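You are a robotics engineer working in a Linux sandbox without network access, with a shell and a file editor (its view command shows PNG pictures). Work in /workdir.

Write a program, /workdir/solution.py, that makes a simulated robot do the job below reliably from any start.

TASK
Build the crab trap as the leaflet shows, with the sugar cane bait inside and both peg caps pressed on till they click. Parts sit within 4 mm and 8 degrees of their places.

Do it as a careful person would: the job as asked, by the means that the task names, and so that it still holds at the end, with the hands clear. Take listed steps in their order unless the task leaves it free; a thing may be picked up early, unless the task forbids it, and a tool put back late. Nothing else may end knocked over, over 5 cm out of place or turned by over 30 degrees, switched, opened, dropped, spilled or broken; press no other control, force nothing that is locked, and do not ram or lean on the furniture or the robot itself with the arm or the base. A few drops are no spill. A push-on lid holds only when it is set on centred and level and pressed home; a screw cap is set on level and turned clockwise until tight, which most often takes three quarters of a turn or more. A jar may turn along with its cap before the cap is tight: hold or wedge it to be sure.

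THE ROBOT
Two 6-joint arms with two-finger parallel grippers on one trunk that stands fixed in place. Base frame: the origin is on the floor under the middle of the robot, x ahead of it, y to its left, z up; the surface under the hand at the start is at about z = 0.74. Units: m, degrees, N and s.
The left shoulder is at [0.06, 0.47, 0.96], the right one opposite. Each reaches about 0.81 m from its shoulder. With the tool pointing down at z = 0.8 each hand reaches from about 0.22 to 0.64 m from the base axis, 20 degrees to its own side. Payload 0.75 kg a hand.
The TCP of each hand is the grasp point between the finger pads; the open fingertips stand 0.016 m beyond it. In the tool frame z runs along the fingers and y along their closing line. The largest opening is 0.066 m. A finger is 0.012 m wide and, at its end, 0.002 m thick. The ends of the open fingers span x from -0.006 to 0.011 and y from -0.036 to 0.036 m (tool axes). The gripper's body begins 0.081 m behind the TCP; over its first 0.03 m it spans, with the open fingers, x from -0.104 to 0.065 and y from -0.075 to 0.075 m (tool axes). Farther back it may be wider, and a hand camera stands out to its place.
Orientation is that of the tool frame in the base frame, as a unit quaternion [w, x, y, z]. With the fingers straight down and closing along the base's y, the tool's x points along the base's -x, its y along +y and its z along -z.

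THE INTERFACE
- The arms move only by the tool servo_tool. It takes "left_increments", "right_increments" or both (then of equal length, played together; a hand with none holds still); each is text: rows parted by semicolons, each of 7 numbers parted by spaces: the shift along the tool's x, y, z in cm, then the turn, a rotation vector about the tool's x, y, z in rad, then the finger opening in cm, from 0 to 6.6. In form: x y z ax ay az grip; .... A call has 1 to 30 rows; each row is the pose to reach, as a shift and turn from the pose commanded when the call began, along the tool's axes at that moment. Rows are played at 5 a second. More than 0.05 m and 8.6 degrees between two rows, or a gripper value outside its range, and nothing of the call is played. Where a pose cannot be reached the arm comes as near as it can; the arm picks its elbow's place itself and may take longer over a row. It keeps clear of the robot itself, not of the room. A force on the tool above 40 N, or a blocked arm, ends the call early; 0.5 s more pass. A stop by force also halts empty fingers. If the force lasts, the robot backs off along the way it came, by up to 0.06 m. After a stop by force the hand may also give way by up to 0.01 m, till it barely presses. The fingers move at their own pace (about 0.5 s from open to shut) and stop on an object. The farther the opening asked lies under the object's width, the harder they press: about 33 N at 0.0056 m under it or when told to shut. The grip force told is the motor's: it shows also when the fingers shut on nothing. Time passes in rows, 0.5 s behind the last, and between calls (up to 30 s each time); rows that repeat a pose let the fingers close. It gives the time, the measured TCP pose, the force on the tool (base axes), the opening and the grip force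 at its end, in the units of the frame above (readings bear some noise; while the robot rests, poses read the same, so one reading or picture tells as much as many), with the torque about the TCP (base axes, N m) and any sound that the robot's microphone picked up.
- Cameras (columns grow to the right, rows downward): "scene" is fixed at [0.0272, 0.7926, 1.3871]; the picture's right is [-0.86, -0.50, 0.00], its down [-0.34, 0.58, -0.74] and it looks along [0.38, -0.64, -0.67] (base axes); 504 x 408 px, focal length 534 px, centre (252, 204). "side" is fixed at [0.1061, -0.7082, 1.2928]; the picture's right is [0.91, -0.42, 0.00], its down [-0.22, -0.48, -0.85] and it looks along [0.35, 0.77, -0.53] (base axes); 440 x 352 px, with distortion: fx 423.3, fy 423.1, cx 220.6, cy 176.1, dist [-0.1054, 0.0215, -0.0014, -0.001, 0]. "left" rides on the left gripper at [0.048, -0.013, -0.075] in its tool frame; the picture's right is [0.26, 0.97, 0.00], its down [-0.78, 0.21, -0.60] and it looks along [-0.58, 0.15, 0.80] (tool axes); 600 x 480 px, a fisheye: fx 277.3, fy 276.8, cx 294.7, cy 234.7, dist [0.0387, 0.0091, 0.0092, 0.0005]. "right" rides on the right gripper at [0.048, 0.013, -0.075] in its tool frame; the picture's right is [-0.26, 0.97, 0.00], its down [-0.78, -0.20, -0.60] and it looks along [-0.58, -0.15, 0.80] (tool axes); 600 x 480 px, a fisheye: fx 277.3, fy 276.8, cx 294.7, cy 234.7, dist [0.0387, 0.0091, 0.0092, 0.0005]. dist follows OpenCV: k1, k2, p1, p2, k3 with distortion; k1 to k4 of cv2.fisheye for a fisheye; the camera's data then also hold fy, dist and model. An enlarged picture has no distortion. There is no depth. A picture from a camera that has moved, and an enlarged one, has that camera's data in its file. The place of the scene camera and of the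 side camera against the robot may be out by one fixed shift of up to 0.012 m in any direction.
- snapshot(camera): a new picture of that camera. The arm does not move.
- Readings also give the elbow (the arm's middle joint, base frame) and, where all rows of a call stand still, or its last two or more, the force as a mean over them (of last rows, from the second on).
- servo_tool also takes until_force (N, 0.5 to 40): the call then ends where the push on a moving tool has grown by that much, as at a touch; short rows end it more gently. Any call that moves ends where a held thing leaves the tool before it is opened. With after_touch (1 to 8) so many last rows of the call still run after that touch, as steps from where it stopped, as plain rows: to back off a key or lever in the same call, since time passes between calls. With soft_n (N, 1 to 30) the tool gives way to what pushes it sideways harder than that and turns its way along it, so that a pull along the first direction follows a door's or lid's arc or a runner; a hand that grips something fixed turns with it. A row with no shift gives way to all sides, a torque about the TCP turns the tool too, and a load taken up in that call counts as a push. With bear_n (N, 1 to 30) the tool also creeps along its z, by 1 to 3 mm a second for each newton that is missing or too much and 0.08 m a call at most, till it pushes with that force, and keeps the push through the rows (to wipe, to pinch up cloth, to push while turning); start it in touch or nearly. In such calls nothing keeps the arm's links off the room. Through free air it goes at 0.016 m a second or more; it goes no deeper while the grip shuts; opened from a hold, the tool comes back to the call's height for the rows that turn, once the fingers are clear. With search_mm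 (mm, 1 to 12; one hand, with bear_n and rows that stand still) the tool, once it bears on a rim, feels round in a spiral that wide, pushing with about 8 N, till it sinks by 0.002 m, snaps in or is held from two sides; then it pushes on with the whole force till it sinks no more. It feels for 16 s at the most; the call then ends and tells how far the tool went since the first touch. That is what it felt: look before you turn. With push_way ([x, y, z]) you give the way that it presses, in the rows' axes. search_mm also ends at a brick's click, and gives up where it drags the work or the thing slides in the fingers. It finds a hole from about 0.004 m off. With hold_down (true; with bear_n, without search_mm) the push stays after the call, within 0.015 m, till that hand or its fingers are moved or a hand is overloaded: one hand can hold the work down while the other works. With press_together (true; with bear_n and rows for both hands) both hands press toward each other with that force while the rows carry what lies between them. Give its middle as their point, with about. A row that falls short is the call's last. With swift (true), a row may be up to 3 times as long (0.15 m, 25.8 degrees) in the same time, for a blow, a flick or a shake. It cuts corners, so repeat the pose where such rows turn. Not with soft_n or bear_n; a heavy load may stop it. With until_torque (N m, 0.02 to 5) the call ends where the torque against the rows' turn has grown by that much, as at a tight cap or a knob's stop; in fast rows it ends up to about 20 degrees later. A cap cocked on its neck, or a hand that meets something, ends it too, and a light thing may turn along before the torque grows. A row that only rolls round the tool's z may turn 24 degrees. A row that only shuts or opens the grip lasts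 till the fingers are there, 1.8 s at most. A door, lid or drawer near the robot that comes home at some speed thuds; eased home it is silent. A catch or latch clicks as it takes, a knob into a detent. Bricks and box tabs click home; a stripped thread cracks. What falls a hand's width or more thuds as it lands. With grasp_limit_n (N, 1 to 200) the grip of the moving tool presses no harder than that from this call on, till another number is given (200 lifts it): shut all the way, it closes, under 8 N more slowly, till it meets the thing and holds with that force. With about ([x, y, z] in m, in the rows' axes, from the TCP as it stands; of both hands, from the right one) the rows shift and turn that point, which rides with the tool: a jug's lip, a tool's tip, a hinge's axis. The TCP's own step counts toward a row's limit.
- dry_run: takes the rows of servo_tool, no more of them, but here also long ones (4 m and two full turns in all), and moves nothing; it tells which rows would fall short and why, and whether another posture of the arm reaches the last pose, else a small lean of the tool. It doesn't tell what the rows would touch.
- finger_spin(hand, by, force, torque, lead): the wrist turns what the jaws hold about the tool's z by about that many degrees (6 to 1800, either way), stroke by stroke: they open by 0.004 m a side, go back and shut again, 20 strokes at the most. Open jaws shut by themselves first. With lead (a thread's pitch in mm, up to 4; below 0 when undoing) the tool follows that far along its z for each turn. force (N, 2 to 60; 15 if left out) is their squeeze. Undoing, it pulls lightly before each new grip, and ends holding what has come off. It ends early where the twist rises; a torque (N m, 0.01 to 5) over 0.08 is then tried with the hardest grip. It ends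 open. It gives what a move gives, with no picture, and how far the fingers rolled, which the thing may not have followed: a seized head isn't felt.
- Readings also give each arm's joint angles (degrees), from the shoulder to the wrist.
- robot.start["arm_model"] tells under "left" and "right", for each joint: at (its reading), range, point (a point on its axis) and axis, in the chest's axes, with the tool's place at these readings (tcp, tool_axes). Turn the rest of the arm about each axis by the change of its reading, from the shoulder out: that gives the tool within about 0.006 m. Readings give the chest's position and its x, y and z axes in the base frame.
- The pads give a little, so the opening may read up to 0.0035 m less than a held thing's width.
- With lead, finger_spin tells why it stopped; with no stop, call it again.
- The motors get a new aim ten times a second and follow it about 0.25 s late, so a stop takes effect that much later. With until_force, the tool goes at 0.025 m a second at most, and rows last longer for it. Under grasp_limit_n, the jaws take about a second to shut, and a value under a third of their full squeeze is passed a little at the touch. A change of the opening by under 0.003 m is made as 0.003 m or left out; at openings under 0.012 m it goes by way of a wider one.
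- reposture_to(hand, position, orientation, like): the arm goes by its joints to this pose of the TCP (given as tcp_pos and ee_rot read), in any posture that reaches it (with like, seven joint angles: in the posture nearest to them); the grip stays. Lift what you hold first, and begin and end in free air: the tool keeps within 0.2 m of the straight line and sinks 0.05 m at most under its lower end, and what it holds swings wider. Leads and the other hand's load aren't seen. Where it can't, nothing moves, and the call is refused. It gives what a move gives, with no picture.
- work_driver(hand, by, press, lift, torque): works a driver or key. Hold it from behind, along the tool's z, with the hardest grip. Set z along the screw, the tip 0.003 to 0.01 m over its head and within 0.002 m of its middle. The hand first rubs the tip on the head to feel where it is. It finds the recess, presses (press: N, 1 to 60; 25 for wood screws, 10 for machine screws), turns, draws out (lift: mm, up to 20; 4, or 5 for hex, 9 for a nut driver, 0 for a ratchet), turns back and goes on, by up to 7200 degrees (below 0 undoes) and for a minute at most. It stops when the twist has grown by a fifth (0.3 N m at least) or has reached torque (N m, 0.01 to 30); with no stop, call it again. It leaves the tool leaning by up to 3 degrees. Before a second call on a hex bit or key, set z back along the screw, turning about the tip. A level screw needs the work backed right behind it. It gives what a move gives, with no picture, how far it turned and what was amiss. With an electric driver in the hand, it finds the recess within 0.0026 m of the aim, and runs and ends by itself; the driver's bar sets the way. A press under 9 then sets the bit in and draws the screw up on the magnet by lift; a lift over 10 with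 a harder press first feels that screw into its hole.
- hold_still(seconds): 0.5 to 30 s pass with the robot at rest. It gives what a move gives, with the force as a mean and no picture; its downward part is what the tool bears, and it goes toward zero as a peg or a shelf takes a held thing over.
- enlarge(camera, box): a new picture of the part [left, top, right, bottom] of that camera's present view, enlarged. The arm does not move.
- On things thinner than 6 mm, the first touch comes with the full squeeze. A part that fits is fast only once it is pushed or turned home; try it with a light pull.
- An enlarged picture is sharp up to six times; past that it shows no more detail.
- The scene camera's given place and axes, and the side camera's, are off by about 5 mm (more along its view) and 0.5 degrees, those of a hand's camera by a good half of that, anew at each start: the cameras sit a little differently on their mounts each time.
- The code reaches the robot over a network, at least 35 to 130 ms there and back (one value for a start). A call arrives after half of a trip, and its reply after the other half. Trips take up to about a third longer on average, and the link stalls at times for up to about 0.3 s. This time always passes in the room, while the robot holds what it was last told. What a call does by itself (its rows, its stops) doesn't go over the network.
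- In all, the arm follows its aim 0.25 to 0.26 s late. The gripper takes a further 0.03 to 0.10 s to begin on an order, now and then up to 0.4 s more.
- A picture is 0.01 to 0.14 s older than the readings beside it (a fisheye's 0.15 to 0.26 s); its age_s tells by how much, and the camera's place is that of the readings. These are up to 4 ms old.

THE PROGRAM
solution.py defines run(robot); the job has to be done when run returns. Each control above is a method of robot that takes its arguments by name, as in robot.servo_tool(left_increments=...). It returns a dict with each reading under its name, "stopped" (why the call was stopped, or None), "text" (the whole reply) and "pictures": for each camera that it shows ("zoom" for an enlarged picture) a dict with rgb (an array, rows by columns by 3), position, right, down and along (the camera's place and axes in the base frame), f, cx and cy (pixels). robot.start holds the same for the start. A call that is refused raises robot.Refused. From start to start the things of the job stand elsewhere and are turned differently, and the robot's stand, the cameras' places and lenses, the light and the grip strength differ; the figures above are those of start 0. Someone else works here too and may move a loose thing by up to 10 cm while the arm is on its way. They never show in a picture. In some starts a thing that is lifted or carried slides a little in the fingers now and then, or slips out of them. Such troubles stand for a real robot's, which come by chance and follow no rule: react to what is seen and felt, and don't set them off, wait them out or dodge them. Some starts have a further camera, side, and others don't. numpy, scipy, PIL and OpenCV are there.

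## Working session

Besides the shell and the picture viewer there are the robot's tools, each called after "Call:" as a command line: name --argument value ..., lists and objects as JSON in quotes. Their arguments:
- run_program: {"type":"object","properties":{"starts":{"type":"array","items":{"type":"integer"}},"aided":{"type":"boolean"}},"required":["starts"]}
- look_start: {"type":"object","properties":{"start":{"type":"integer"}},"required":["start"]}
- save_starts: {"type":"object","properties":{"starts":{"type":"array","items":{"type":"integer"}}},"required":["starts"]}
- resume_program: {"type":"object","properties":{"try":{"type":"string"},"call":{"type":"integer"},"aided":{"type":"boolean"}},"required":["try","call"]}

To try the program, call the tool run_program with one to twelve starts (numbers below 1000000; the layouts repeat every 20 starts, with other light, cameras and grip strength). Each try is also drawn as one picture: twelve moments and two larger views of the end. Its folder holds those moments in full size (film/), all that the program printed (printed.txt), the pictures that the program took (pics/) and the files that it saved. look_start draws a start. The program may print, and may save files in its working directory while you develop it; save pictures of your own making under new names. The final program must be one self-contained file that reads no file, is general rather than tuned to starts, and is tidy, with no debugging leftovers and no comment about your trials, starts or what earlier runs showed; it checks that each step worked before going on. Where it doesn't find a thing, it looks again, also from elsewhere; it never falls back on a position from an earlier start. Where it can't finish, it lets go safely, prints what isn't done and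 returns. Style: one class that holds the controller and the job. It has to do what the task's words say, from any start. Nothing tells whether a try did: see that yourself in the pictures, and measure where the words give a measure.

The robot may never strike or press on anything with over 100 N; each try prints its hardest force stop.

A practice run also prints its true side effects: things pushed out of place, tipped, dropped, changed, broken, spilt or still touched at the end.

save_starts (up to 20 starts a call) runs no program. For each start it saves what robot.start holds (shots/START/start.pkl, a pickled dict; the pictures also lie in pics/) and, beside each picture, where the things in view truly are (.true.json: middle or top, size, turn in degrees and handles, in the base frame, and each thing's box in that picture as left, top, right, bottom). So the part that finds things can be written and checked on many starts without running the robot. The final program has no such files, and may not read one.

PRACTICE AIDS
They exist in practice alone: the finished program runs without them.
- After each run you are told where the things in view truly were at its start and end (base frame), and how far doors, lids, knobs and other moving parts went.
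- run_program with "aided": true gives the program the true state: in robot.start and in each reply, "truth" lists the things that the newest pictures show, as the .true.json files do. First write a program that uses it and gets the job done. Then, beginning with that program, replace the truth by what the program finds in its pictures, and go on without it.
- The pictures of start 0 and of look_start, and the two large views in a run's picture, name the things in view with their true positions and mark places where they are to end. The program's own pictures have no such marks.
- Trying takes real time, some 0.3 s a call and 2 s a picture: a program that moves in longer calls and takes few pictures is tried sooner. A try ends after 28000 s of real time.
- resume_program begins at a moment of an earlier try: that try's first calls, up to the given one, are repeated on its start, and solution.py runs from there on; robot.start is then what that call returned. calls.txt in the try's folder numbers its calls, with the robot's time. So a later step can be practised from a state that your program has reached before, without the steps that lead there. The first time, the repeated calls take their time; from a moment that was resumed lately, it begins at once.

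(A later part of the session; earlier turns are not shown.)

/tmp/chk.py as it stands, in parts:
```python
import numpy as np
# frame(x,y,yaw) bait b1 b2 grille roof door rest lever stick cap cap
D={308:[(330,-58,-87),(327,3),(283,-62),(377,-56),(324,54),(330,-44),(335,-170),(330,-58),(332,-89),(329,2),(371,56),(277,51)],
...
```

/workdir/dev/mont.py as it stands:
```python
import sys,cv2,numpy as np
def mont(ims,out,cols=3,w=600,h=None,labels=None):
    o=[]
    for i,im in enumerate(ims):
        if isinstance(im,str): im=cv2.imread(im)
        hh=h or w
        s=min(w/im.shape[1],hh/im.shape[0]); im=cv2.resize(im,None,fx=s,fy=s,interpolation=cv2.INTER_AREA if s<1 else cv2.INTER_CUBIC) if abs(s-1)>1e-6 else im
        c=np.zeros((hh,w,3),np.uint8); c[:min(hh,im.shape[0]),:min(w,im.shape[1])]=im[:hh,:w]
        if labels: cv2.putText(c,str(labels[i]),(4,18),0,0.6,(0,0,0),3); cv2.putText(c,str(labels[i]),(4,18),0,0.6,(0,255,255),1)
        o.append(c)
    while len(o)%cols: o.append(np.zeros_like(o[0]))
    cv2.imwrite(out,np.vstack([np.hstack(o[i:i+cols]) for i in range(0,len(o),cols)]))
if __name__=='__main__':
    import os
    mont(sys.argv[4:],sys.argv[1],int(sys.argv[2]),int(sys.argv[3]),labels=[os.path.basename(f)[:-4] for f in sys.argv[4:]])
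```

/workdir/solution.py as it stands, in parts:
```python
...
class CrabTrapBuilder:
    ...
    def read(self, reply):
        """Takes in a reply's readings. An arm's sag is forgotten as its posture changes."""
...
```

View /workdir/runs/049_start311/film.png

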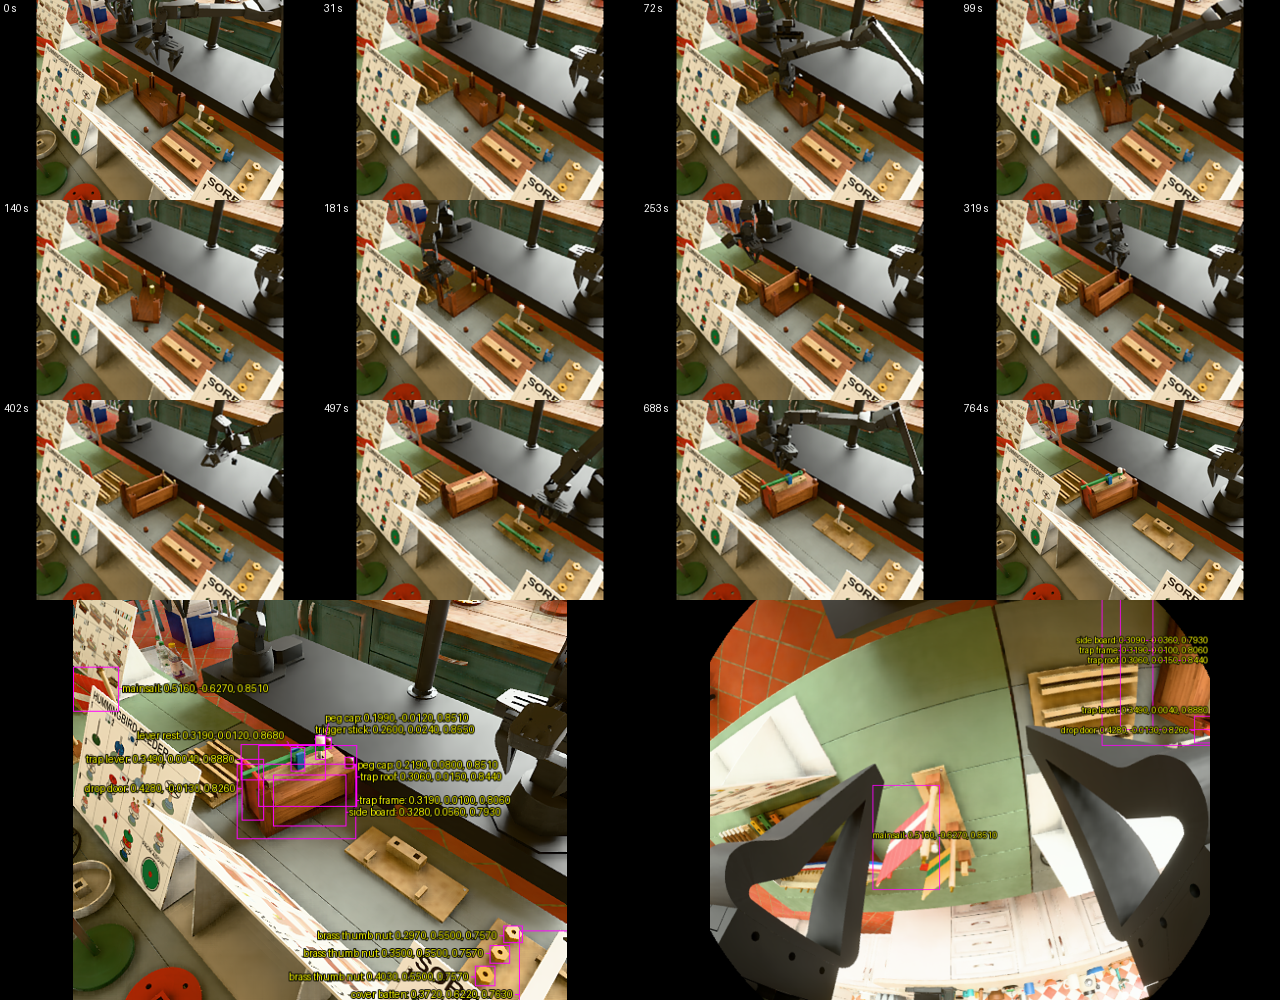

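Call:
run_program --starts '[323,324,327,329,330,333,338,339,335,328,341,357]'

```text
start 323: the program ran to its end; ended at 806 s after 595 calls; force stops 0; side effects: none; picture: runs/050_start323/film.png
truly, at the start (base frame, m): trap frame middle [0.377, 0.099, 0.806], turned -81.0 degrees; sugar cane bait middle [0.275, 0.531, 0.76], turned 87.0 degrees; side board middle [0.338, -0.185, 0.785], turned -90.0 degrees; side board middle [0.4, -0.185, 0.785], turned -90.0 degrees; wire grille middle [0.462, -0.127, 0.785], turned 0.0 degrees; trap roof middle [0.44, 0.373, 0.753], turned -90.0 degrees; drop door middle [0.462, -0.243, 0.818], turned 0.0 degrees; lever rest middle [0.309, 0.278, 0.779], turned 69.0 degrees; trap lever middle [0.22, 0.514, 0.746], turned 86.0 degrees; trigger stick middle [0.28, 0.327, 0.807], turned -90.0 degrees; peg cap middle [0.422, 0.54, 0.75], turned -176.0 degrees; peg cap middle [0.233, 0.173, 0.75], turned 64.0 degrees; hummingbird feeder leaflet middle [0.621, -0.117, 0.873], turned 90.0 degrees
truly, at the end (base frame, m): trap frame middle [0.335, 0.043, 0.806], turned -17.0 degrees; sugar cane bait middle [0.275, 0.062, 0.776], turned -30.0 degrees; side board middle [0.321, -0.002, 0.793], turned -17.0 degrees; side board middle [0.349, 0.088, 0.793], turned -17.0 degrees; wire grille middle [0.228, 0.076, 0.793], turned -17.0 degrees; trap roof middle [0.323, 0.047, 0.844], turned -18.0 degrees; drop door middle [0.442, 0.009, 0.826], turned -17.0 degrees; lever rest middle [0.335, 0.043, 0.868], turned 162.0 degrees; trap lever middle [0.364, 0.034, 0.888], turned -17.0 degrees; trigger stick middle [0.275, 0.063, 0.855], turned -109.0 degrees; peg cap middle [0.214, 0.032, 0.851],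 turned 22.0 degrees; peg cap middle [0.242, 0.122, 0.851], turned 141.0 degrees; mainsail middle [0.516, -0.577, 0.851], turned 90.0 degrees; brass thumb nut middle [0.297, 0.6, 0.757], turned -90.0 degrees; brass thumb nut middle [0.35, 0.6, 0.757], turned -90.0 degrees; brass thumb nut middle [0.403, 0.6, 0.757], turned -90.0 degrees
The crab trap is built.

start 324: the program ran to its end; ended at 735 s after 534 calls; force stops 0; side effects: none; picture: runs/050_start324/film.png
truly, at the start (base frame, m): trap frame middle [0.432, 0.103, 0.806], turned -83.0 degrees; sugar cane bait middle [0.318, 0.135, 0.76], turned 58.0 degrees; side board middle [0.338, -0.185, 0.785], turned -90.0 degrees; side board middle [0.4, -0.185, 0.785], turned -90.0 degrees; wire grille middle [0.462, -0.127, 0.785], turned 0.0 degrees; trap roof middle [0.44, 0.373, 0.753], turned -90.0 degrees; drop door middle [0.462, -0.243, 0.818], turned 0.0 degrees; lever rest middle [0.211, 0.404, 0.771], turned -47.0 degrees; trap lever middle [0.336, 0.369, 0.764], turned -90.0 degrees; trigger stick middle [0.28, 0.327, 0.807], turned -90.0 degrees; peg cap middle [0.243, 0.282, 0.75], turned 7.0 degrees; peg cap middle [0.228, 0.188, 0.75], turned 57.0 degrees; hummingbird feeder leaflet middle [0.621, -0.117, 0.873], turned 90.0 degrees; crab trap leaflet middle [0.619, 0.307, 0.873], turned -90.0 degrees
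truly, at the end (base frame, m): trap frame middle [0.312, 0.043, 0.806], turned -10.0 degrees; sugar cane bait middle [0.251, 0.053, 0.776], turned 139.0 degrees; side board middle [0.305, -0.004, 0.793], turned 171.0 degrees; side board middle [0.32, 0.089, 0.793], turned -10.0 degrees; wire grille middle [0.202, 0.062, 0.793], turned -10.0 degrees; trap roof middle [0.299, 0.044, 0.844], turned -10.0 degrees; drop door middle [0.423, 0.024, 0.826], turned -10.0 degrees; lever rest middle [0.313, 0.042, 0.868], turned -10.0 degrees; trap lever middle [0.344, 0.037, 0.888], turned -9.0 degrees; trigger stick middle [0.252, 0.054, 0.855], turned -89.0 degrees; peg cap middle [0.194, 0.015, 0.851], turned 175.0 degrees; peg cap middle [0.21, 0.107, 0.851], turned 146.0 degrees; mainsail middle [0.516, -0.577, 0.851], turned 90.0 degrees; brass thumb nut middle [0.297, 0.6, 0.757], turned -90.0 degrees; brass thumb nut middle [0.35, 0.6, 0.757], turned -90.0 degrees; brass thumb nut middle [0.403, 0.6, 0.757], turned -90.0 degrees
The crab trap is built.

start 327: the program ran to its end; ended at 743 s after 567 calls; force stops 0; side effects: none; picture: runs/050_start327/film.png
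truly, at the start (base frame, m): trap frame middle [0.423, -0.009, 0.806], turned -80.0 degrees; sugar cane bait middle [0.3, 0.006, 0.76], turned -57.0 degrees; side board middle [0.388, -0.285, 0.785], turned -90.0 degrees; side board middle [0.45, -0.285, 0.785], turned -90.0 degrees; wire grille middle [0.512, -0.227, 0.785], turned 0.0 degrees; trap roof middle [0.493, 0.315, 0.753], turned -91.0 degrees; drop door middle [0.512, -0.343, 0.818], turned 0.0 degrees; lever rest middle [0.271, 0.123, 0.771], turned -154.0 degrees; trap lever middle [0.386, 0.269, 0.764], turned -90.0 degrees; trigger stick middle [0.33, 0.227, 0.807], turned -90.0 degrees; peg cap middle [0.27, 0.229, 0.75], turned 74.0 degrees; peg cap middle [0.278, 0.271, 0.75], turned 163.0 degrees; hummingbird feeder leaflet middle [0.671, -0.217, 0.873], turned 90.0 degrees; crab trap leaflet middle [0.669, 0.207, 0.873], turned -90.0 degrees; mainsail middle [0.566, -0.677, 0.851], turned 90.0 degrees
truly, at the end (base frame, m): trap frame middle [0.327, -0.032, 0.806], turned -71.0 degrees; sugar cane bait middle [0.307, 0.026, 0.776], turned -43.0 degrees; side board middle [0.283, -0.047, 0.793], turned -71.0 degrees; side board middle [0.372, -0.016, 0.793], turned 109.0 degrees; wire grille middle [0.291, 0.074, 0.793], turned 109.0 degrees; trap roof middle [0.322, -0.019, 0.844], turned -71.0 degrees; drop door middle [0.364, -0.138, 0.826], turned -71.0 degrees; lever rest middle [0.327, -0.032, 0.868], turned 109.0 degrees; trap lever middle [0.337, -0.062, 0.888], turned -71.0 degrees; trigger stick middle [0.306, 0.027, 0.855], turned -150.0 degrees; peg cap middle [0.335, 0.089, 0.851], turned 148.0 degrees; peg cap middle [0.246, 0.058, 0.851], turned 88.0 degrees; brass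 thumb nut middle [0.347, 0.5, 0.757], turned -90.0 degrees; brass thumb nut middle [0.4, 0.5, 0.757], turned -90.0 degrees; cover batten middle [0.422, 0.572, 0.763], turned 0.0 degrees; brass thumb nut middle [0.453, 0.5, 0.757], turned -90.0 degrees
The crab trap is built.

start 329: the program ran to its end; ended at 1134 s after 970 calls; force stops 1, the hardest at 40 N; side effects: none; picture: runs/050_start329/film.png
truly, at the start (base frame, m): trap frame middle [0.43, 0.098, 0.806], turned 177.0 degrees; sugar cane bait middle [0.27, 0.137, 0.76], turned -51.0 degrees; side board middle [0.388, -0.235, 0.785], turned -90.0 degrees; side board middle [0.45, -0.235, 0.785], turned -90.0 degrees; wire grille middle [0.512, -0.177, 0.785], turned 0.0 degrees; trap roof middle [0.49, 0.323, 0.753], turned -90.0 degrees; drop door middle [0.512, -0.293, 0.818], turned 0.0 degrees; lever rest middle [0.259, 0.257, 0.771], turned -80.0 degrees; trap lever middle [0.386, 0.319, 0.764], turned -90.0 degrees; trigger stick middle [0.33, 0.277, 0.807], turned -90.0 degrees; peg cap middle [0.273, 0.418, 0.75], turned 158.0 degrees; peg cap middle [0.266, -0.002, 0.75], turned -33.0 degrees; hummingbird feeder leaflet middle [0.671, -0.167, 0.873], turned 90.0 degrees
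truly, at the end (base frame, m): trap frame middle [0.358, -0.012, 0.806], turned -6.0 degrees; sugar cane bait middle [0.296, -0.005, 0.776], turned 100.0 degrees; side board middle [0.353, -0.059, 0.793], turned -6.0 degrees; side board middle [0.362, 0.035, 0.793], turned -6.0 degrees; wire grille middle [0.247, 0.0, 0.793], turned -6.0 degrees; trap roof middle [0.344, -0.011, 0.844], turned -6.0 degrees; drop door middle [0.469, -0.024, 0.826], turned -6.0 degrees; lever rest middle [0.357, -0.012, 0.868], turned -6.0 degrees; trap lever middle [0.388, -0.016, 0.888], turned -6.0 degrees; trigger stick middle [0.297, -0.006, 0.855], turned -16.0 degrees; peg cap middle [0.251, 0.046, 0.851], turned 151.0 degrees; peg cap middle [0.241, -0.047, 0.851], turned -80.0 degrees; brass thumb nut middle [0.347, 0.55, 0.757], turned -90.0 degrees; brass thumb nut middle [0.4, 0.55, 0.757], turned -90.0 degrees; mainsail middle [0.566, -0.627, 0.851], turned 90.0 degrees; brass thumb nut middle [0.453, 0.55, 0.757], turned -90.0 degrees
The crab trap is built.

start 330: the program ran to its end; ended at 695 s after 521 calls; force stops 0; side effects: none; picture: runs/050_start330/film.png
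truly, at the start (base frame, m): trap frame middle [0.365, -0.082, 0.806], turned -6.0 degrees; sugar cane bait middle [0.459, 0.046, 0.76], turned 165.0 degrees; side board middle [0.338, -0.335, 0.785], turned -90.0 degrees; side board middle [0.4, -0.335, 0.785], turned -90.0 degrees; wire grille middle [0.462, -0.277, 0.785], turned 0.0 degrees; trap roof middle [0.441, 0.196, 0.753], turned -90.0 degrees; drop door middle [0.462, -0.393, 0.818], turned 0.0 degrees; lever rest middle [0.25, 0.085, 0.771], turned 4.0 degrees; trap lever middle [0.337, 0.221, 0.764], turned -90.0 degrees; trigger stick middle [0.28, 0.177, 0.807], turned -90.0 degrees; peg cap middle [0.345, 0.023, 0.75], turned -111.0 degrees; peg cap middle [0.213, 0.298, 0.75], turned -28.0 degrees; hummingbird feeder leaflet middle [0.621, -0.267, 0.873], turned 90.0 degrees; crab trap leaflet middle [0.619, 0.157, 0.873], turned -90.0 degrees; mainsail middle [0.517, -0.727, 0.851], turned 90.0 degrees
truly, at the end (base frame, m): trap frame middle [0.331, -0.075, 0.806], turned -39.0 degrees; sugar cane bait middle [0.282, -0.037, 0.776], turned 88.0 degrees; side board middle [0.361, -0.039, 0.793], turned -39.0 degrees; side board middle [0.302, -0.113, 0.793], turned 141.0 degrees; wire grille middle [0.244, -0.005, 0.793], turned -38.0 degrees; trap roof middle [0.321, -0.066, 0.844], turned -39.0 degrees; drop door middle [0.419, -0.145, 0.826], turned -39.0 degrees; lever rest middle [0.331, -0.075, 0.868], turned -39.0 degrees; trap lever middle [0.356, -0.095, 0.888], turned -39.0 degrees; trigger stick middle [0.283, -0.039, 0.855], turned -31.0 degrees; peg cap middle [0.273, 0.031, 0.851], turned -66.0 degrees; peg cap middle [0.214, -0.042, 0.851], turned -21.0 degrees; brass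 thumb nut middle [0.297, 0.45, 0.757], turned -90.0 degrees; brass thumb nut middle [0.35, 0.45, 0.757], turned -90.0 degrees; cover batten middle [0.372, 0.522, 0.763], turned 0.0 degrees; brass thumb nut middle [0.403, 0.45, 0.757], turned -90.0 degrees
The crab trap is built.

start 333: the program ran to its end; ended at 723 s after 546 calls; force stops 0; side effects: none; picture: runs/050_start333/film.png
truly, at the start (base frame, m): trap frame middle [0.382, 0.04, 0.806], turned 58.0 degrees; sugar cane bait middle [0.214, 0.408, 0.76], turned 57.0 degrees; side board middle [0.338, -0.235, 0.785], turned -90.0 degrees; side board middle [0.4, -0.235, 0.785], turned -90.0 degrees; wire grille middle [0.462, -0.177, 0.785], turned 0.0 degrees; trap roof middle [0.44, 0.323, 0.753], turned -90.0 degrees; drop door middle [0.462, -0.293, 0.818], turned 0.0 degrees; lever rest middle [0.207, 0.24, 0.771], turned 146.0 degrees; trap lever middle [0.336, 0.319, 0.764], turned -90.0 degrees; trigger stick middle [0.28, 0.277, 0.807], turned -90.0 degrees; peg cap middle [0.229, 0.126, 0.75], turned 161.0 degrees; peg cap middle [0.225, 0.172, 0.75], turned 98.0 degrees; crab trap leaflet middle [0.619, 0.257, 0.873], turned -90.0 degrees; hummingbird feeder leaflet middle [0.621, -0.167, 0.873], turned 90.0 degrees
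truly, at the end (base frame, m): trap frame middle [0.321, -0.005, 0.806], turned -10.0 degrees; sugar cane bait middle [0.261, 0.006, 0.776], turned -4.0 degrees; side board middle [0.314, -0.051, 0.793], turned -10.0 degrees; side board middle [0.33, 0.041, 0.793], turned -10.0 degrees; wire grille middle [0.21, 0.014, 0.793], turned -10.0 degrees; trap roof middle [0.307, -0.003, 0.844], turned -10.0 degrees; drop door middle [0.432, -0.025, 0.826], turned -10.0 degrees; lever rest middle [0.321, -0.005, 0.868], turned -10.0 degrees; trap lever middle [0.351, -0.011, 0.888], turned -10.0 degrees; trigger stick middle [0.261, 0.005, 0.856], turned -113.0 degrees; peg cap middle [0.203, -0.032, 0.851], turned 103.0 degrees; peg cap middle [0.219, 0.061, 0.851], turned -154.0 degrees; brass thumb nut middle [0.297, 0.55, 0.757], turned -90.0 degrees; mainsail middle [0.516, -0.627, 0.851], turned 90.0 degrees; brass thumb nut middle [0.35, 0.55, 0.757], turned -90.0 degrees; brass thumb nut middle [0.403, 0.55, 0.757], turned -90.0 degrees
The crab trap is built.

start 338: the program ran to its end; ended at 745 s after 543 calls; force stops 0; side effects: none; picture: runs/050_start338/film.png
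truly, at the start (base frame, m): trap frame middle [0.533, 0.093, 0.806], turned -97.0 degrees; sugar cane bait middle [0.401, 0.045, 0.76], turned 41.0 degrees; side board middle [0.438, -0.185, 0.785], turned -90.0 degrees; side board middle [0.5, -0.185, 0.785], turned -90.0 degrees; wire grille middle [0.562, -0.127, 0.785], turned 0.0 degrees; trap roof middle [0.54, 0.373, 0.753], turned -90.0 degrees; drop door middle [0.562, -0.243, 0.818], turned 0.0 degrees; lever rest middle [0.369, 0.42, 0.779], turned 168.0 degrees; trap lever middle [0.436, 0.369, 0.764], turned -90.0 degrees; trigger stick middle [0.38, 0.327, 0.807], turned -90.0 degrees; peg cap middle [0.421, 0.149, 0.75], turned 31.0 degrees; peg cap middle [0.324, 0.499, 0.75], turned -148.0 degrees
truly, at the end (base frame, m): trap frame middle [0.335, -0.075, 0.806], turned -87.0 degrees; sugar cane bait middle [0.333, -0.013, 0.776], turned -52.0 degrees; side board middle [0.289, -0.076, 0.793], turned -87.0 degrees; side board middle [0.382, -0.071, 0.793], turned 93.0 degrees; wire grille middle [0.33, 0.038, 0.793], turned -87.0 degrees; trap roof middle [0.334, -0.06, 0.844], turned -87.0 degrees; drop door middle [0.341, -0.186, 0.826], turned -87.0 degrees; lever rest middle [0.334, -0.074, 0.868], turned 93.0 degrees; trap lever middle [0.336, -0.105, 0.888], turned -87.0 degrees; trigger stick middle [0.332, -0.011, 0.856], turned 179.0 degrees; peg cap middle [0.377, 0.04, 0.851], turned 25.0 degrees; peg cap middle [0.283, 0.035, 0.851], turned 137.0 degrees; brass thumb nut middle [0.397, 0.6, 0.757], turned -90.0 degrees; brass thumb nut middle [0.45, 0.6, 0.757], turned -90.0 degrees; mainsail middle [0.616, -0.577, 0.851], turned 90.0 degrees; brass thumb nut middle [0.503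, 0.6, 0.757], turned -90.0 degrees
The crab trap is built.

start 339: the program ran to its end; ended at 870 s after 636 calls; force stops 0; side effects: none; picture: runs/050_start339/film.png
truly, at the start (base frame, m): trap frame middle [0.418, 0.103, 0.806], turned 85.0 degrees; sugar cane bait middle [0.244, 0.126, 0.76], turned -4.0 degrees; side board middle [0.338, -0.185, 0.785], turned -90.0 degrees; side board middle [0.4, -0.185, 0.785], turned -90.0 degrees; wire grille middle [0.462, -0.127, 0.785], turned 0.0 degrees; trap roof middle [0.44, 0.365, 0.753], turned -91.0 degrees; drop door middle [0.462, -0.243, 0.818], turned 0.0 degrees; lever rest middle [0.306, 0.116, 0.771], turned -104.0 degrees; trap lever middle [0.336, 0.369, 0.764], turned -95.0 degrees; trigger stick middle [0.28, 0.327, 0.807], turned -90.0 degrees; peg cap middle [0.214, 0.23, 0.75], turned -21.0 degrees; peg cap middle [0.313, 0.533, 0.75], turned 65.0 degrees; hummingbird feeder leaflet middle [0.621, -0.117, 0.873], turned 90.0 degrees; crab trap leaflet middle [0.619, 0.307, 0.873], turned -90.0 degrees
truly, at the end (base frame, m): trap frame middle [0.325, 0.043, 0.806], turned -16.0 degrees; sugar cane bait middle [0.264, 0.06, 0.776], turned -157.0 degrees; side board middle [0.313, -0.003, 0.793], turned -16.0 degrees; side board middle [0.337, 0.088, 0.793], turned -16.0 degrees; wire grille middle [0.216, 0.073, 0.793], turned -16.0 degrees; trap roof middle [0.311, 0.046, 0.844], turned -16.0 degrees; drop door middle [0.433, 0.012, 0.826], turned -16.0 degrees; lever rest middle [0.324, 0.042, 0.868], turned -16.0 degrees; trap lever middle [0.353, 0.034, 0.888], turned -16.0 degrees; trigger stick middle [0.265, 0.06, 0.855], turned -109.0 degrees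; peg cap middle [0.23, 0.118, 0.851], turned 65.0 degrees; peg cap middle [0.204, 0.028, 0.851], turned -88.0 degrees; mainsail middle [0.517, -0.577, 0.851], turned 90.0 degrees; brass thumb nut middle [0.297, 0.6, 0.757], turned -90.0 degrees; brass thumb nut middle [0.35, 0.6, 0.757], turned -90.0 degrees; brass thumb nut middle [0.403, 0.6, 0.757], turned -90.0 degrees
The crab trap is built.

start 335: the program ran to its end; ended at 775 s after 594 calls; force stops 0; side effects: none; picture: runs/050_start335/film.png
truly, at the start (base frame, m): trap frame middle [0.511, 0.092, 0.806], turned 163.0 degrees; sugar cane bait middle [0.521, 0.247, 0.76], turned 48.0 degrees; side board middle [0.488, -0.135, 0.785], turned -90.0 degrees; side board middle [0.55, -0.135, 0.785], turned -90.0 degrees; wire grille middle [0.612, -0.077, 0.785], turned 0.0 degrees; trap roof middle [0.587, 0.409, 0.753], turned -89.0 degrees; drop door middle [0.612, -0.193, 0.818], turned 0.0 degrees; lever rest middle [0.38, 0.543, 0.771], turned -70.0 degrees; trap lever middle [0.486, 0.419, 0.764], turned -90.0 degrees; trigger stick middle [0.43, 0.377, 0.807], turned -90.0 degrees; peg cap middle [0.625, 0.555, 0.75], turned 21.0 degrees; peg cap middle [0.377, 0.49, 0.75], turned -29.0 degrees; hummingbird feeder leaflet middle [0.771, -0.067, 0.873], turned 90.0 degrees; mainsail middle [0.667, -0.527, 0.851], turned 90.0 degrees
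truly, at the end (base frame, m): trap frame middle [0.393, -0.092, 0.806], turned -87.0 degrees; sugar cane bait middle [0.391, -0.03, 0.776], turned 120.0 degrees; side board middle [0.346, -0.094, 0.793], turned -87.0 degrees; side board middle [0.44, -0.089, 0.793], turned -87.0 degrees; wire grille middle [0.388, 0.021, 0.793], turned -88.0 degrees; trap roof middle [0.393, -0.078, 0.844], turned -87.0 degrees; drop door middle [0.398, -0.204, 0.826], turned -87.0 degrees; lever rest middle [0.393, -0.091, 0.868], turned -88.0 degrees; trap lever middle [0.394, -0.123, 0.888], turned -88.0 degrees; trigger stick middle [0.39, -0.031, 0.856], turned -170.0 degrees; peg cap middle [0.341, 0.018, 0.851], turned -49.0 degrees; peg cap middle [0.435, 0.022, 0.851], turned -109.0 degrees; brass thumb nut middle [0.447, 0.65, 0.757], turned -90.0 degrees; mainsail middle [0.667, -0.527, 0.851], turned 90.0 degrees; brass thumb nut middle [0.5, 0.65, 0.757], turned -90.0 degrees
The crab trap is built.

start 328: the program ran to its end; ended at 832 s after 637 calls; force stops 0; side effects: none; picture: runs/050_start328/film.png
truly, at the start (base frame, m): trap frame middle [0.51, 0.146, 0.806], turned -84.0 degrees; sugar cane bait middle [0.377, 0.147, 0.76], turned -23.0 degrees; side board middle [0.438, -0.135, 0.785], turned -90.0 degrees; side board middle [0.5, -0.135, 0.785], turned -90.0 degrees; wire grille middle [0.562, -0.077, 0.785], turned 0.0 degrees; trap roof middle [0.54, 0.423, 0.753], turned -90.0 degrees; drop door middle [0.562, -0.193, 0.818], turned 0.0 degrees; lever rest middle [0.317, 0.285, 0.771], turned -149.0 degrees; trap lever middle [0.436, 0.419, 0.764], turned -90.0 degrees; trigger stick middle [0.38, 0.377, 0.807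], turned -90.0 degrees; peg cap middle [0.328, 0.392, 0.75], turned -52.0 degrees; peg cap middle [0.434, 0.56, 0.75], turned 8.0 degrees
truly, at the end (base frame, m): trap frame middle [0.334, -0.095, 0.806], turned -93.0 degrees; sugar cane bait middle [0.337, -0.034, 0.776], turned -76.0 degrees; side board middle [0.287, -0.092, 0.793], turned -93.0 degrees; side board middle [0.381, -0.097, 0.793], turned 87.0 degrees; wire grille middle [0.339, 0.018, 0.793], turned -93.0 degrees; trap roof middle [0.334, -0.08, 0.844], turned -93.0 degrees; drop door middle [0.329, -0.207, 0.826], turned -93.0 degrees; lever rest middle [0.333, -0.094, 0.868], turned 88.0 degrees; trap lever middle [0.333, -0.125, 0.888], turned -92.0 degrees; trigger stick middle [0.337, -0.033, 0.855], turned -159.0 degrees; peg cap middle [0.292, 0.019, 0.851], turned -133.0 degrees; peg cap middle [0.386, 0.015, 0.851], turned 5.0 degrees; brass thumb nut middle [0.397, 0.65, 0.757], turned -90.0 degrees; mainsail middle [0.617, -0.527, 0.851], turned 90.0 degrees; brass thumb nut middle [0.45, 0.65, 0.757], turned -90.0 degrees; brass thumb nut middle [0.503, 0.65, 0.757], turned -90.0 degrees
The crab trap is built.

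start 341: the program ran to its end; ended at 918 s after 647 calls; force stops 0; side effects: none; picture: runs/050_start341/film.png
truly, at the start (base frame, m): trap frame middle [0.362, 0.044, 0.806], turned 122.0 degrees; sugar cane bait middle [0.284, 0.323, 0.752], turned 96.0 degrees; side board middle [0.388, -0.235, 0.785], turned -90.0 degrees; side board middle [0.45, -0.235, 0.785], turned -90.0 degrees; wire grille middle [0.512, -0.177, 0.785], turned 0.0 degrees; trap roof middle [0.49, 0.323, 0.753], turned -90.0 degrees; drop door middle [0.512, -0.293, 0.818], turned 0.0 degrees; lever rest middle [0.353, 0.368, 0.779], turned -178.0 degrees; trap lever middle [0.393, 0.318, 0.764], turned -92.0 degrees; trigger stick middle [0.33, 0.277, 0.807], turned -90.0 degrees; peg cap middle [0.39, 0.483, 0.75], turned 46.0 degrees; peg cap middle [0.271, 0.211, 0.75], turned 172.0 degrees; hummingbird feeder leaflet middle [0.671, -0.167, 0.873], turned 90.0 degrees
truly, at the end (base frame, m): trap frame middle [0.29, -0.06, 0.806], turned -87.0 degrees; sugar cane bait middle [0.287, 0.002, 0.776], turned 6.0 degrees; side board middle [0.244, -0.063, 0.793], turned -87.0 degrees; side board middle [0.338, -0.059, 0.793], turned 93.0 degrees; wire grille middle [0.285, 0.052, 0.793], turned 93.0 degrees; trap roof middle [0.29, -0.047, 0.844], turned -87.0 degrees; drop door middle [0.296, -0.172, 0.826], turned -87.0 degrees; lever rest middle [0.29, -0.061, 0.868], turned 93.0 degrees; trap lever middle [0.291, -0.092, 0.888], turned -88.0 degrees; trigger stick middle [0.288, -0.001, 0.855], turned 175.0 degrees; peg cap middle [0.238, 0.049, 0.851], turned 40.0 degrees; peg cap middle [0.332, 0.054, 0.851], turned -169.0 degrees; brass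 thumb nut middle [0.347, 0.55, 0.757], turned -90.0 degrees; brass thumb nut middle [0.4, 0.55, 0.757], turned -90.0 degrees; mainsail middle [0.566, -0.627, 0.851], turned 90.0 degrees; brass thumb nut middle [0.453, 0.55, 0.757], turned -90.0 degrees
The crab trap is built.

start 357: the program ran to its end; ended at 805 s after 647 calls; force stops 0; side effects: none; picture: runs/050_start357/film.png
truly, at the start (base frame, m): trap frame middle [0.436, 0.081, 0.806], turned -93.0 degrees; sugar cane bait middle [0.287, 0.014, 0.76], turned 52.0 degrees; side board middle [0.388, -0.185, 0.785], turned -90.0 degrees; side board middle [0.45, -0.185, 0.785], turned -90.0 degrees; wire grille middle [0.512, -0.127, 0.785], turned 0.0 degrees; trap roof middle [0.49, 0.373, 0.753], turned -90.0 degrees; drop door middle [0.512, -0.243, 0.818], turned 0.0 degrees; lever rest middle [0.364, 0.267, 0.779], turned -88.0 degrees; trap lever middle [0.368, 0.533, 0.746], turned -10.0 degrees; trigger stick middle [0.33, 0.327, 0.807], turned -90.0 degrees; peg cap middle [0.36, 0.397, 0.758], turned -40.0 degrees; peg cap middle [0.335, 0.191, 0.75], turned -14.0 degrees; hummingbird feeder leaflet middle [0.671, -0.117, 0.873], turned 90.0 degrees
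truly, at the end (base frame, m): trap frame middle [0.285, -0.06, 0.806], turned -92.0 degrees; sugar cane bait middle [0.288, 0.001, 0.776], turned 77.0 degrees; side board middle [0.238, -0.059, 0.793], turned -92.0 degrees; side board middle [0.332, -0.062, 0.793], turned 88.0 degrees; wire grille middle [0.289, 0.052, 0.793], turned -92.0 degrees; trap roof middle [0.286, -0.047, 0.844], turned -92.0 degrees; drop door middle [0.282, -0.172, 0.826], turned -92.0 degrees; lever rest middle [0.286, -0.061, 0.868], turned 87.0 degrees; trap lever middle [0.285, -0.091, 0.888], turned -91.0 degrees; trigger stick middle [0.287, 0.002, 0.855], turned -115.0 degrees; peg cap middle [0.242, 0.054, 0.851], turned -134.0 degrees; peg cap middle [0.336, 0.05, 0.851], turned -38.0 degrees; brass thumb nut middle [0.347, 0.6, 0.757], turned -90.0 degrees; mainsail middle [0.567, -0.577, 0.851], turned 90.0 degrees; brass thumb nut middle [0.4, 0.6, 0.757], turned -90.0 degrees; brass thumb nut middle [0.453, 0.6, 0.757], turned -90.0 degrees
The crab trap is built.
```

```bash
cd /workdir; python3 - <<'E'
s=open('/tmp/chk.py').read()
new='''D={323:[(335,43,-17),(275,62),(321,-2),(349,88),(228,76),(323,47),(442,9),(335,43),(364,34),(275,63),(214,32),(242,122)],
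324:[(312,43,-10),(251,53),(305,-4),(320,89),(202,62),(299,44),(423,24),(313,42),(344,37),(252,54),(194,15),(210,107)],
327:[(327,-32,-71),(307,26),(283,-47),(372,-16),(291,74),(322,-19),(364,-138),(327,-32),(337,-62),(306,27),(335,89),(246,58)],
329:[(358,-12,-6),(296,-5),(353,-59),(362,35),(247,0),(344,-11),(469,-24),(357,-12),(388,-16),(297,-6),(251,46),(241,-47)],
330:[(331,-75,-39),(282,-37),(361,-39),(302,-113),(244,-5),(321,-66),(419,-145),(331,-75),(356,-95),(283,-39),(273,31),(214,-42)],
333:[(321,-5,-10),(261,6),(314,-51),(330,41),(210,14),(307,-3),(432,-25),(321,-5),(351,-11),(261,5),(203,-32),(219,61)],
338:[(335,-75,-87),(333,-13),(289,-76),(382,-71),(330,38),(334,-60),(341,-186),(334,-74),(336,-105),(332,-11),(377,40),(283,35)],
339:[(325,43,-16),(264,60),(313,-3),(337,88),(216,73),(311,46),(433,12),(324,42),(353,34),(265,60),(230,118),(204,28)],
335:[(393,-92,-87),(391,-30),(346,-94),(440,-89),(388,21),(393,-78),(398,-204),(393,-91),(394,-123),(390,-31),(341,18),(435,22)],
328:[(334,-95,-93),(337,-34),(287,-92),(381,-97),(339,18),(334,-80),(329,-207),(333,-94),(333,-125),(337,-33),(292,19),(386,15)],
341:[(290,-60,-87),(287,2),(244,-63),(338,-59),(285,52),(290,-47),(296,-172),(290,-61),(291,-92),(288,-1),(238,49),(332,54)],
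357:[(285,-60,-92),(288,1),(238,-59),(332,-62),(289,52),(286,-47),(282,-172),(286,-61),(285,-91),(287,2),(242,54),(336,50)]}
'''
exec('import numpy as np\n'+new+s[s.index('S=dict'):])
E
grep -n -v "servo_tool$\|snapshot$" runs/050_start329/calls.txt | head -30; ls runs/050_start329/film; cmp solution.py /tmp/final_049.py && echo same
```

```text
323 worst stick 2.0
324 worst c2 2.1
327 worst c2 0.9
329 worst lever 1.1
330 worst stick 3.0
333 worst stick 1.3
338 worst stick 2.1
339 worst lever 1.9
335 worst bait 1.2
328 worst roof 1.8
341 worst stick 3.2
357 worst rest 1.4
1:1 1.4 s reposture_to
3:3 5.0 s reposture_to
389:389 534.7 s reposture_to
479:479 616.8 s reposture_to
569:569 698.6 s reposture_to
741:741 869.5 s reposture_to
00_0s.png
01_49s.png
02_87s.png
03_136s.png
04_205s.png
05_291s.png
06_362s.png
07_495s.png
08_678s.png
09_838s.png
10_980s.png
11_1134s.png
same
```

View /workdir/runs/050_start329/film.png

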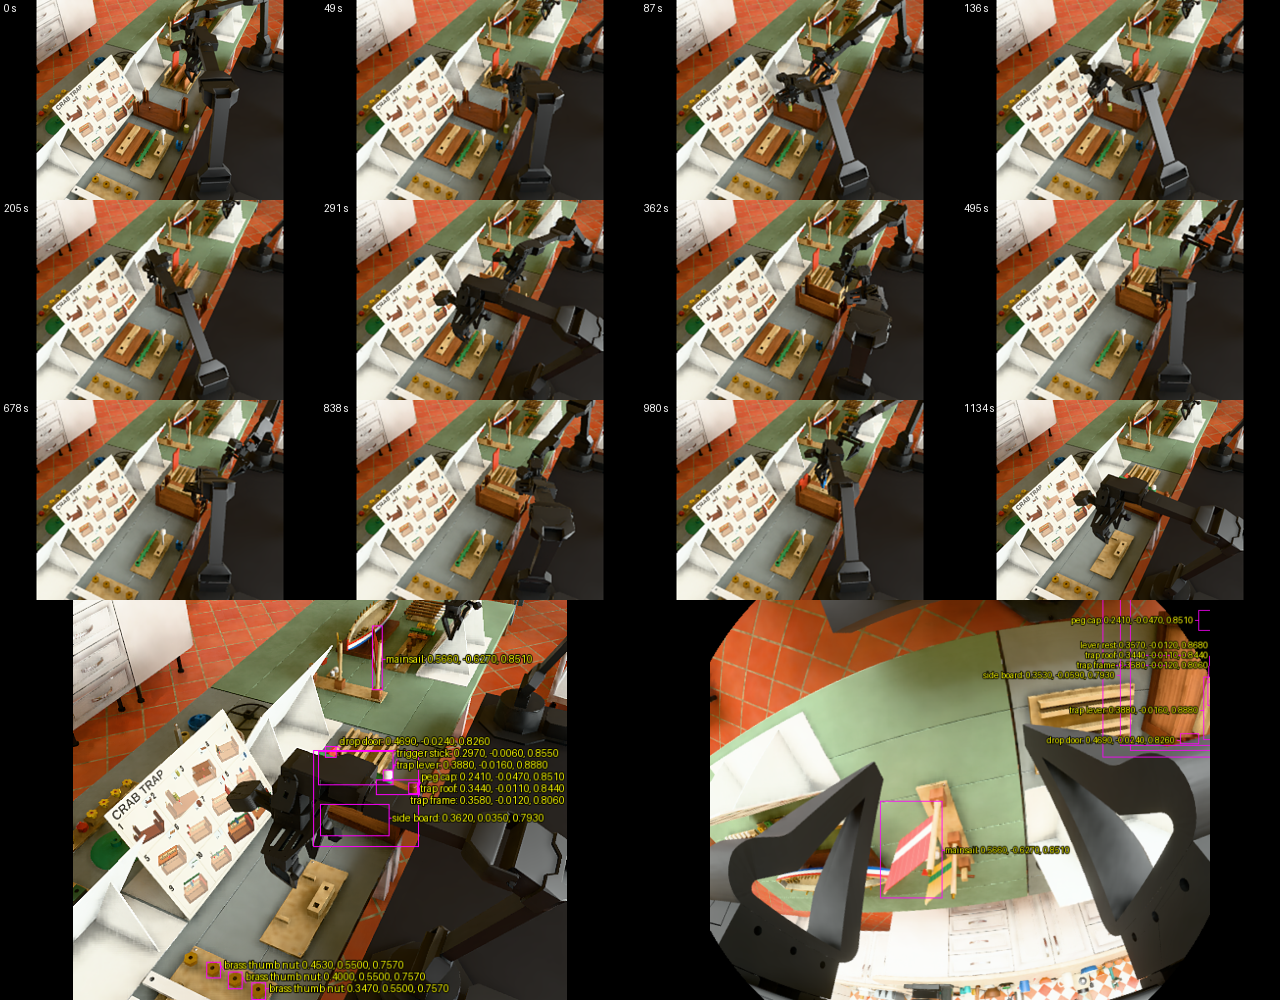

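```bash
cd /workdir; python3 - <<'E'
import glob,sys
sys.path.insert(0,'dev')
d='runs/050_start329'
L=[l.split() for l in open(d+'/calls.txt')]
shots=[int(l[0]) for l in L if l[-1]=='snapshot']
F=sorted((f for f in glob.glob(d+'/pics/*.png') if '/000_' not in f),key=lambda f:int(f.split('/')[-1].split('_')[0]))
print(len(shots),len(F))
print(' '.join('%d:%s'%(n,f.split('/')[-1][:-4]) for n,f in zip(shots,F) if 290<n<780))
E
```

```text
248 248
291:328_left 294:331_left 296:334_left 302:340_right 303:341_left 305:343_right 306:344_left 315:354_right 316:355_left 327:366_right 328:367_left 356:396_right 357:397_left 385:426_right 386:427_left 392:433_right 393:434_left 395:436_right 396:437_left 405:447_right 406:448_left 417:459_right 418:460_left 446:489_right 447:490_left 475:518_right 476:519_left 482:526_right 483:527_left 485:529_right 486:530_left 495:539_right 496:540_left 507:552_right 508:553_left 536:581_right 537:582_left 565:611_right 566:612_left 571:617_left 574:620_left 579:625_left 581:628_left 586:633_right 587:634_left 589:636_right 590:637_left 601:648_right 602:649_left 610:657_right 611:658_left 614:662_right 616:664_right 624:672_left 625:673_right 627:675_left 628:676_right 651:700_left 652:701_right 655:704_left 656:705_right 679:728_left 680:729_right 683:732_left 684:733_right 707:757_left 708:758_right 711:761_left 712:762_right 735:785_left 736:786_right 744:794_left 745:795_right 747:797_left 748:798_right 757:808_left 758:809_right 765:816_left 766:817_right 769:820_right 771:822_right 777:828_left 778:829_right
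```

```bash
cd /workdir; P=runs/050_start329/pics; python3 dev/mont.py /tmp/a.png 3 560 $P/343_right.png $P/354_right.png $P/396_right.png $P/344_left.png $P/355_left.png $P/397_left.png $P/426_right.png $P/648_right.png $P/657_right.png; sed -n '296,392p' runs/050_start329/calls.txt | awk '{printf "%s:%s%s ",$1,$2,($4=="snapshot"?"S":"")}'
```

```text
296:446.9S 297:448.0 298:449.6 299:451.6 300:456.4 301:460.3 302:460.3S 303:460.6S 304:462.5 305:462.6S 306:463.0S 307:464.8 308:465.6 309:466.4 310:467.1 311:467.9 312:468.6 313:469.5 314:470.5 315:470.5S 316:470.9S 317:472.6 318:473.4 319:474.4 320:475.4 321:476.4 322:477.3 323:478.3 324:479.2 325:480.2 326:481.2 327:481.3S 328:481.6S 329:482.7 330:483.5 331:484.3 332:485.2 333:485.9 334:486.7 335:487.5 336:488.2 337:489.0 338:489.8 339:490.5 340:491.3 341:492.3 342:493.1 343:493.8 344:494.6 345:495.4 346:496.1 347:496.9 348:497.9 349:498.9 350:499.9 351:500.8 352:501.8 353:502.8 354:503.7 355:504.7 356:504.8S 357:505.1S 358:506.1 359:506.9 360:507.7 361:508.6 362:509.3 363:510.1 364:510.8 365:511.6 366:512.4 367:513.2 368:514.0 369:514.8 370:515.6 371:516.4 372:517.1 373:517.9 374:518.7 375:519.5 376:520.2 377:521.2 378:522.2 379:523.2 380:524.1 381:525.1 382:526.1 383:527.0 384:528.0 385:528.1S 386:528.4S 387:530.5 388:533.9 389:534.7 390:535.9 391:541.3 392:541.4S 
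```

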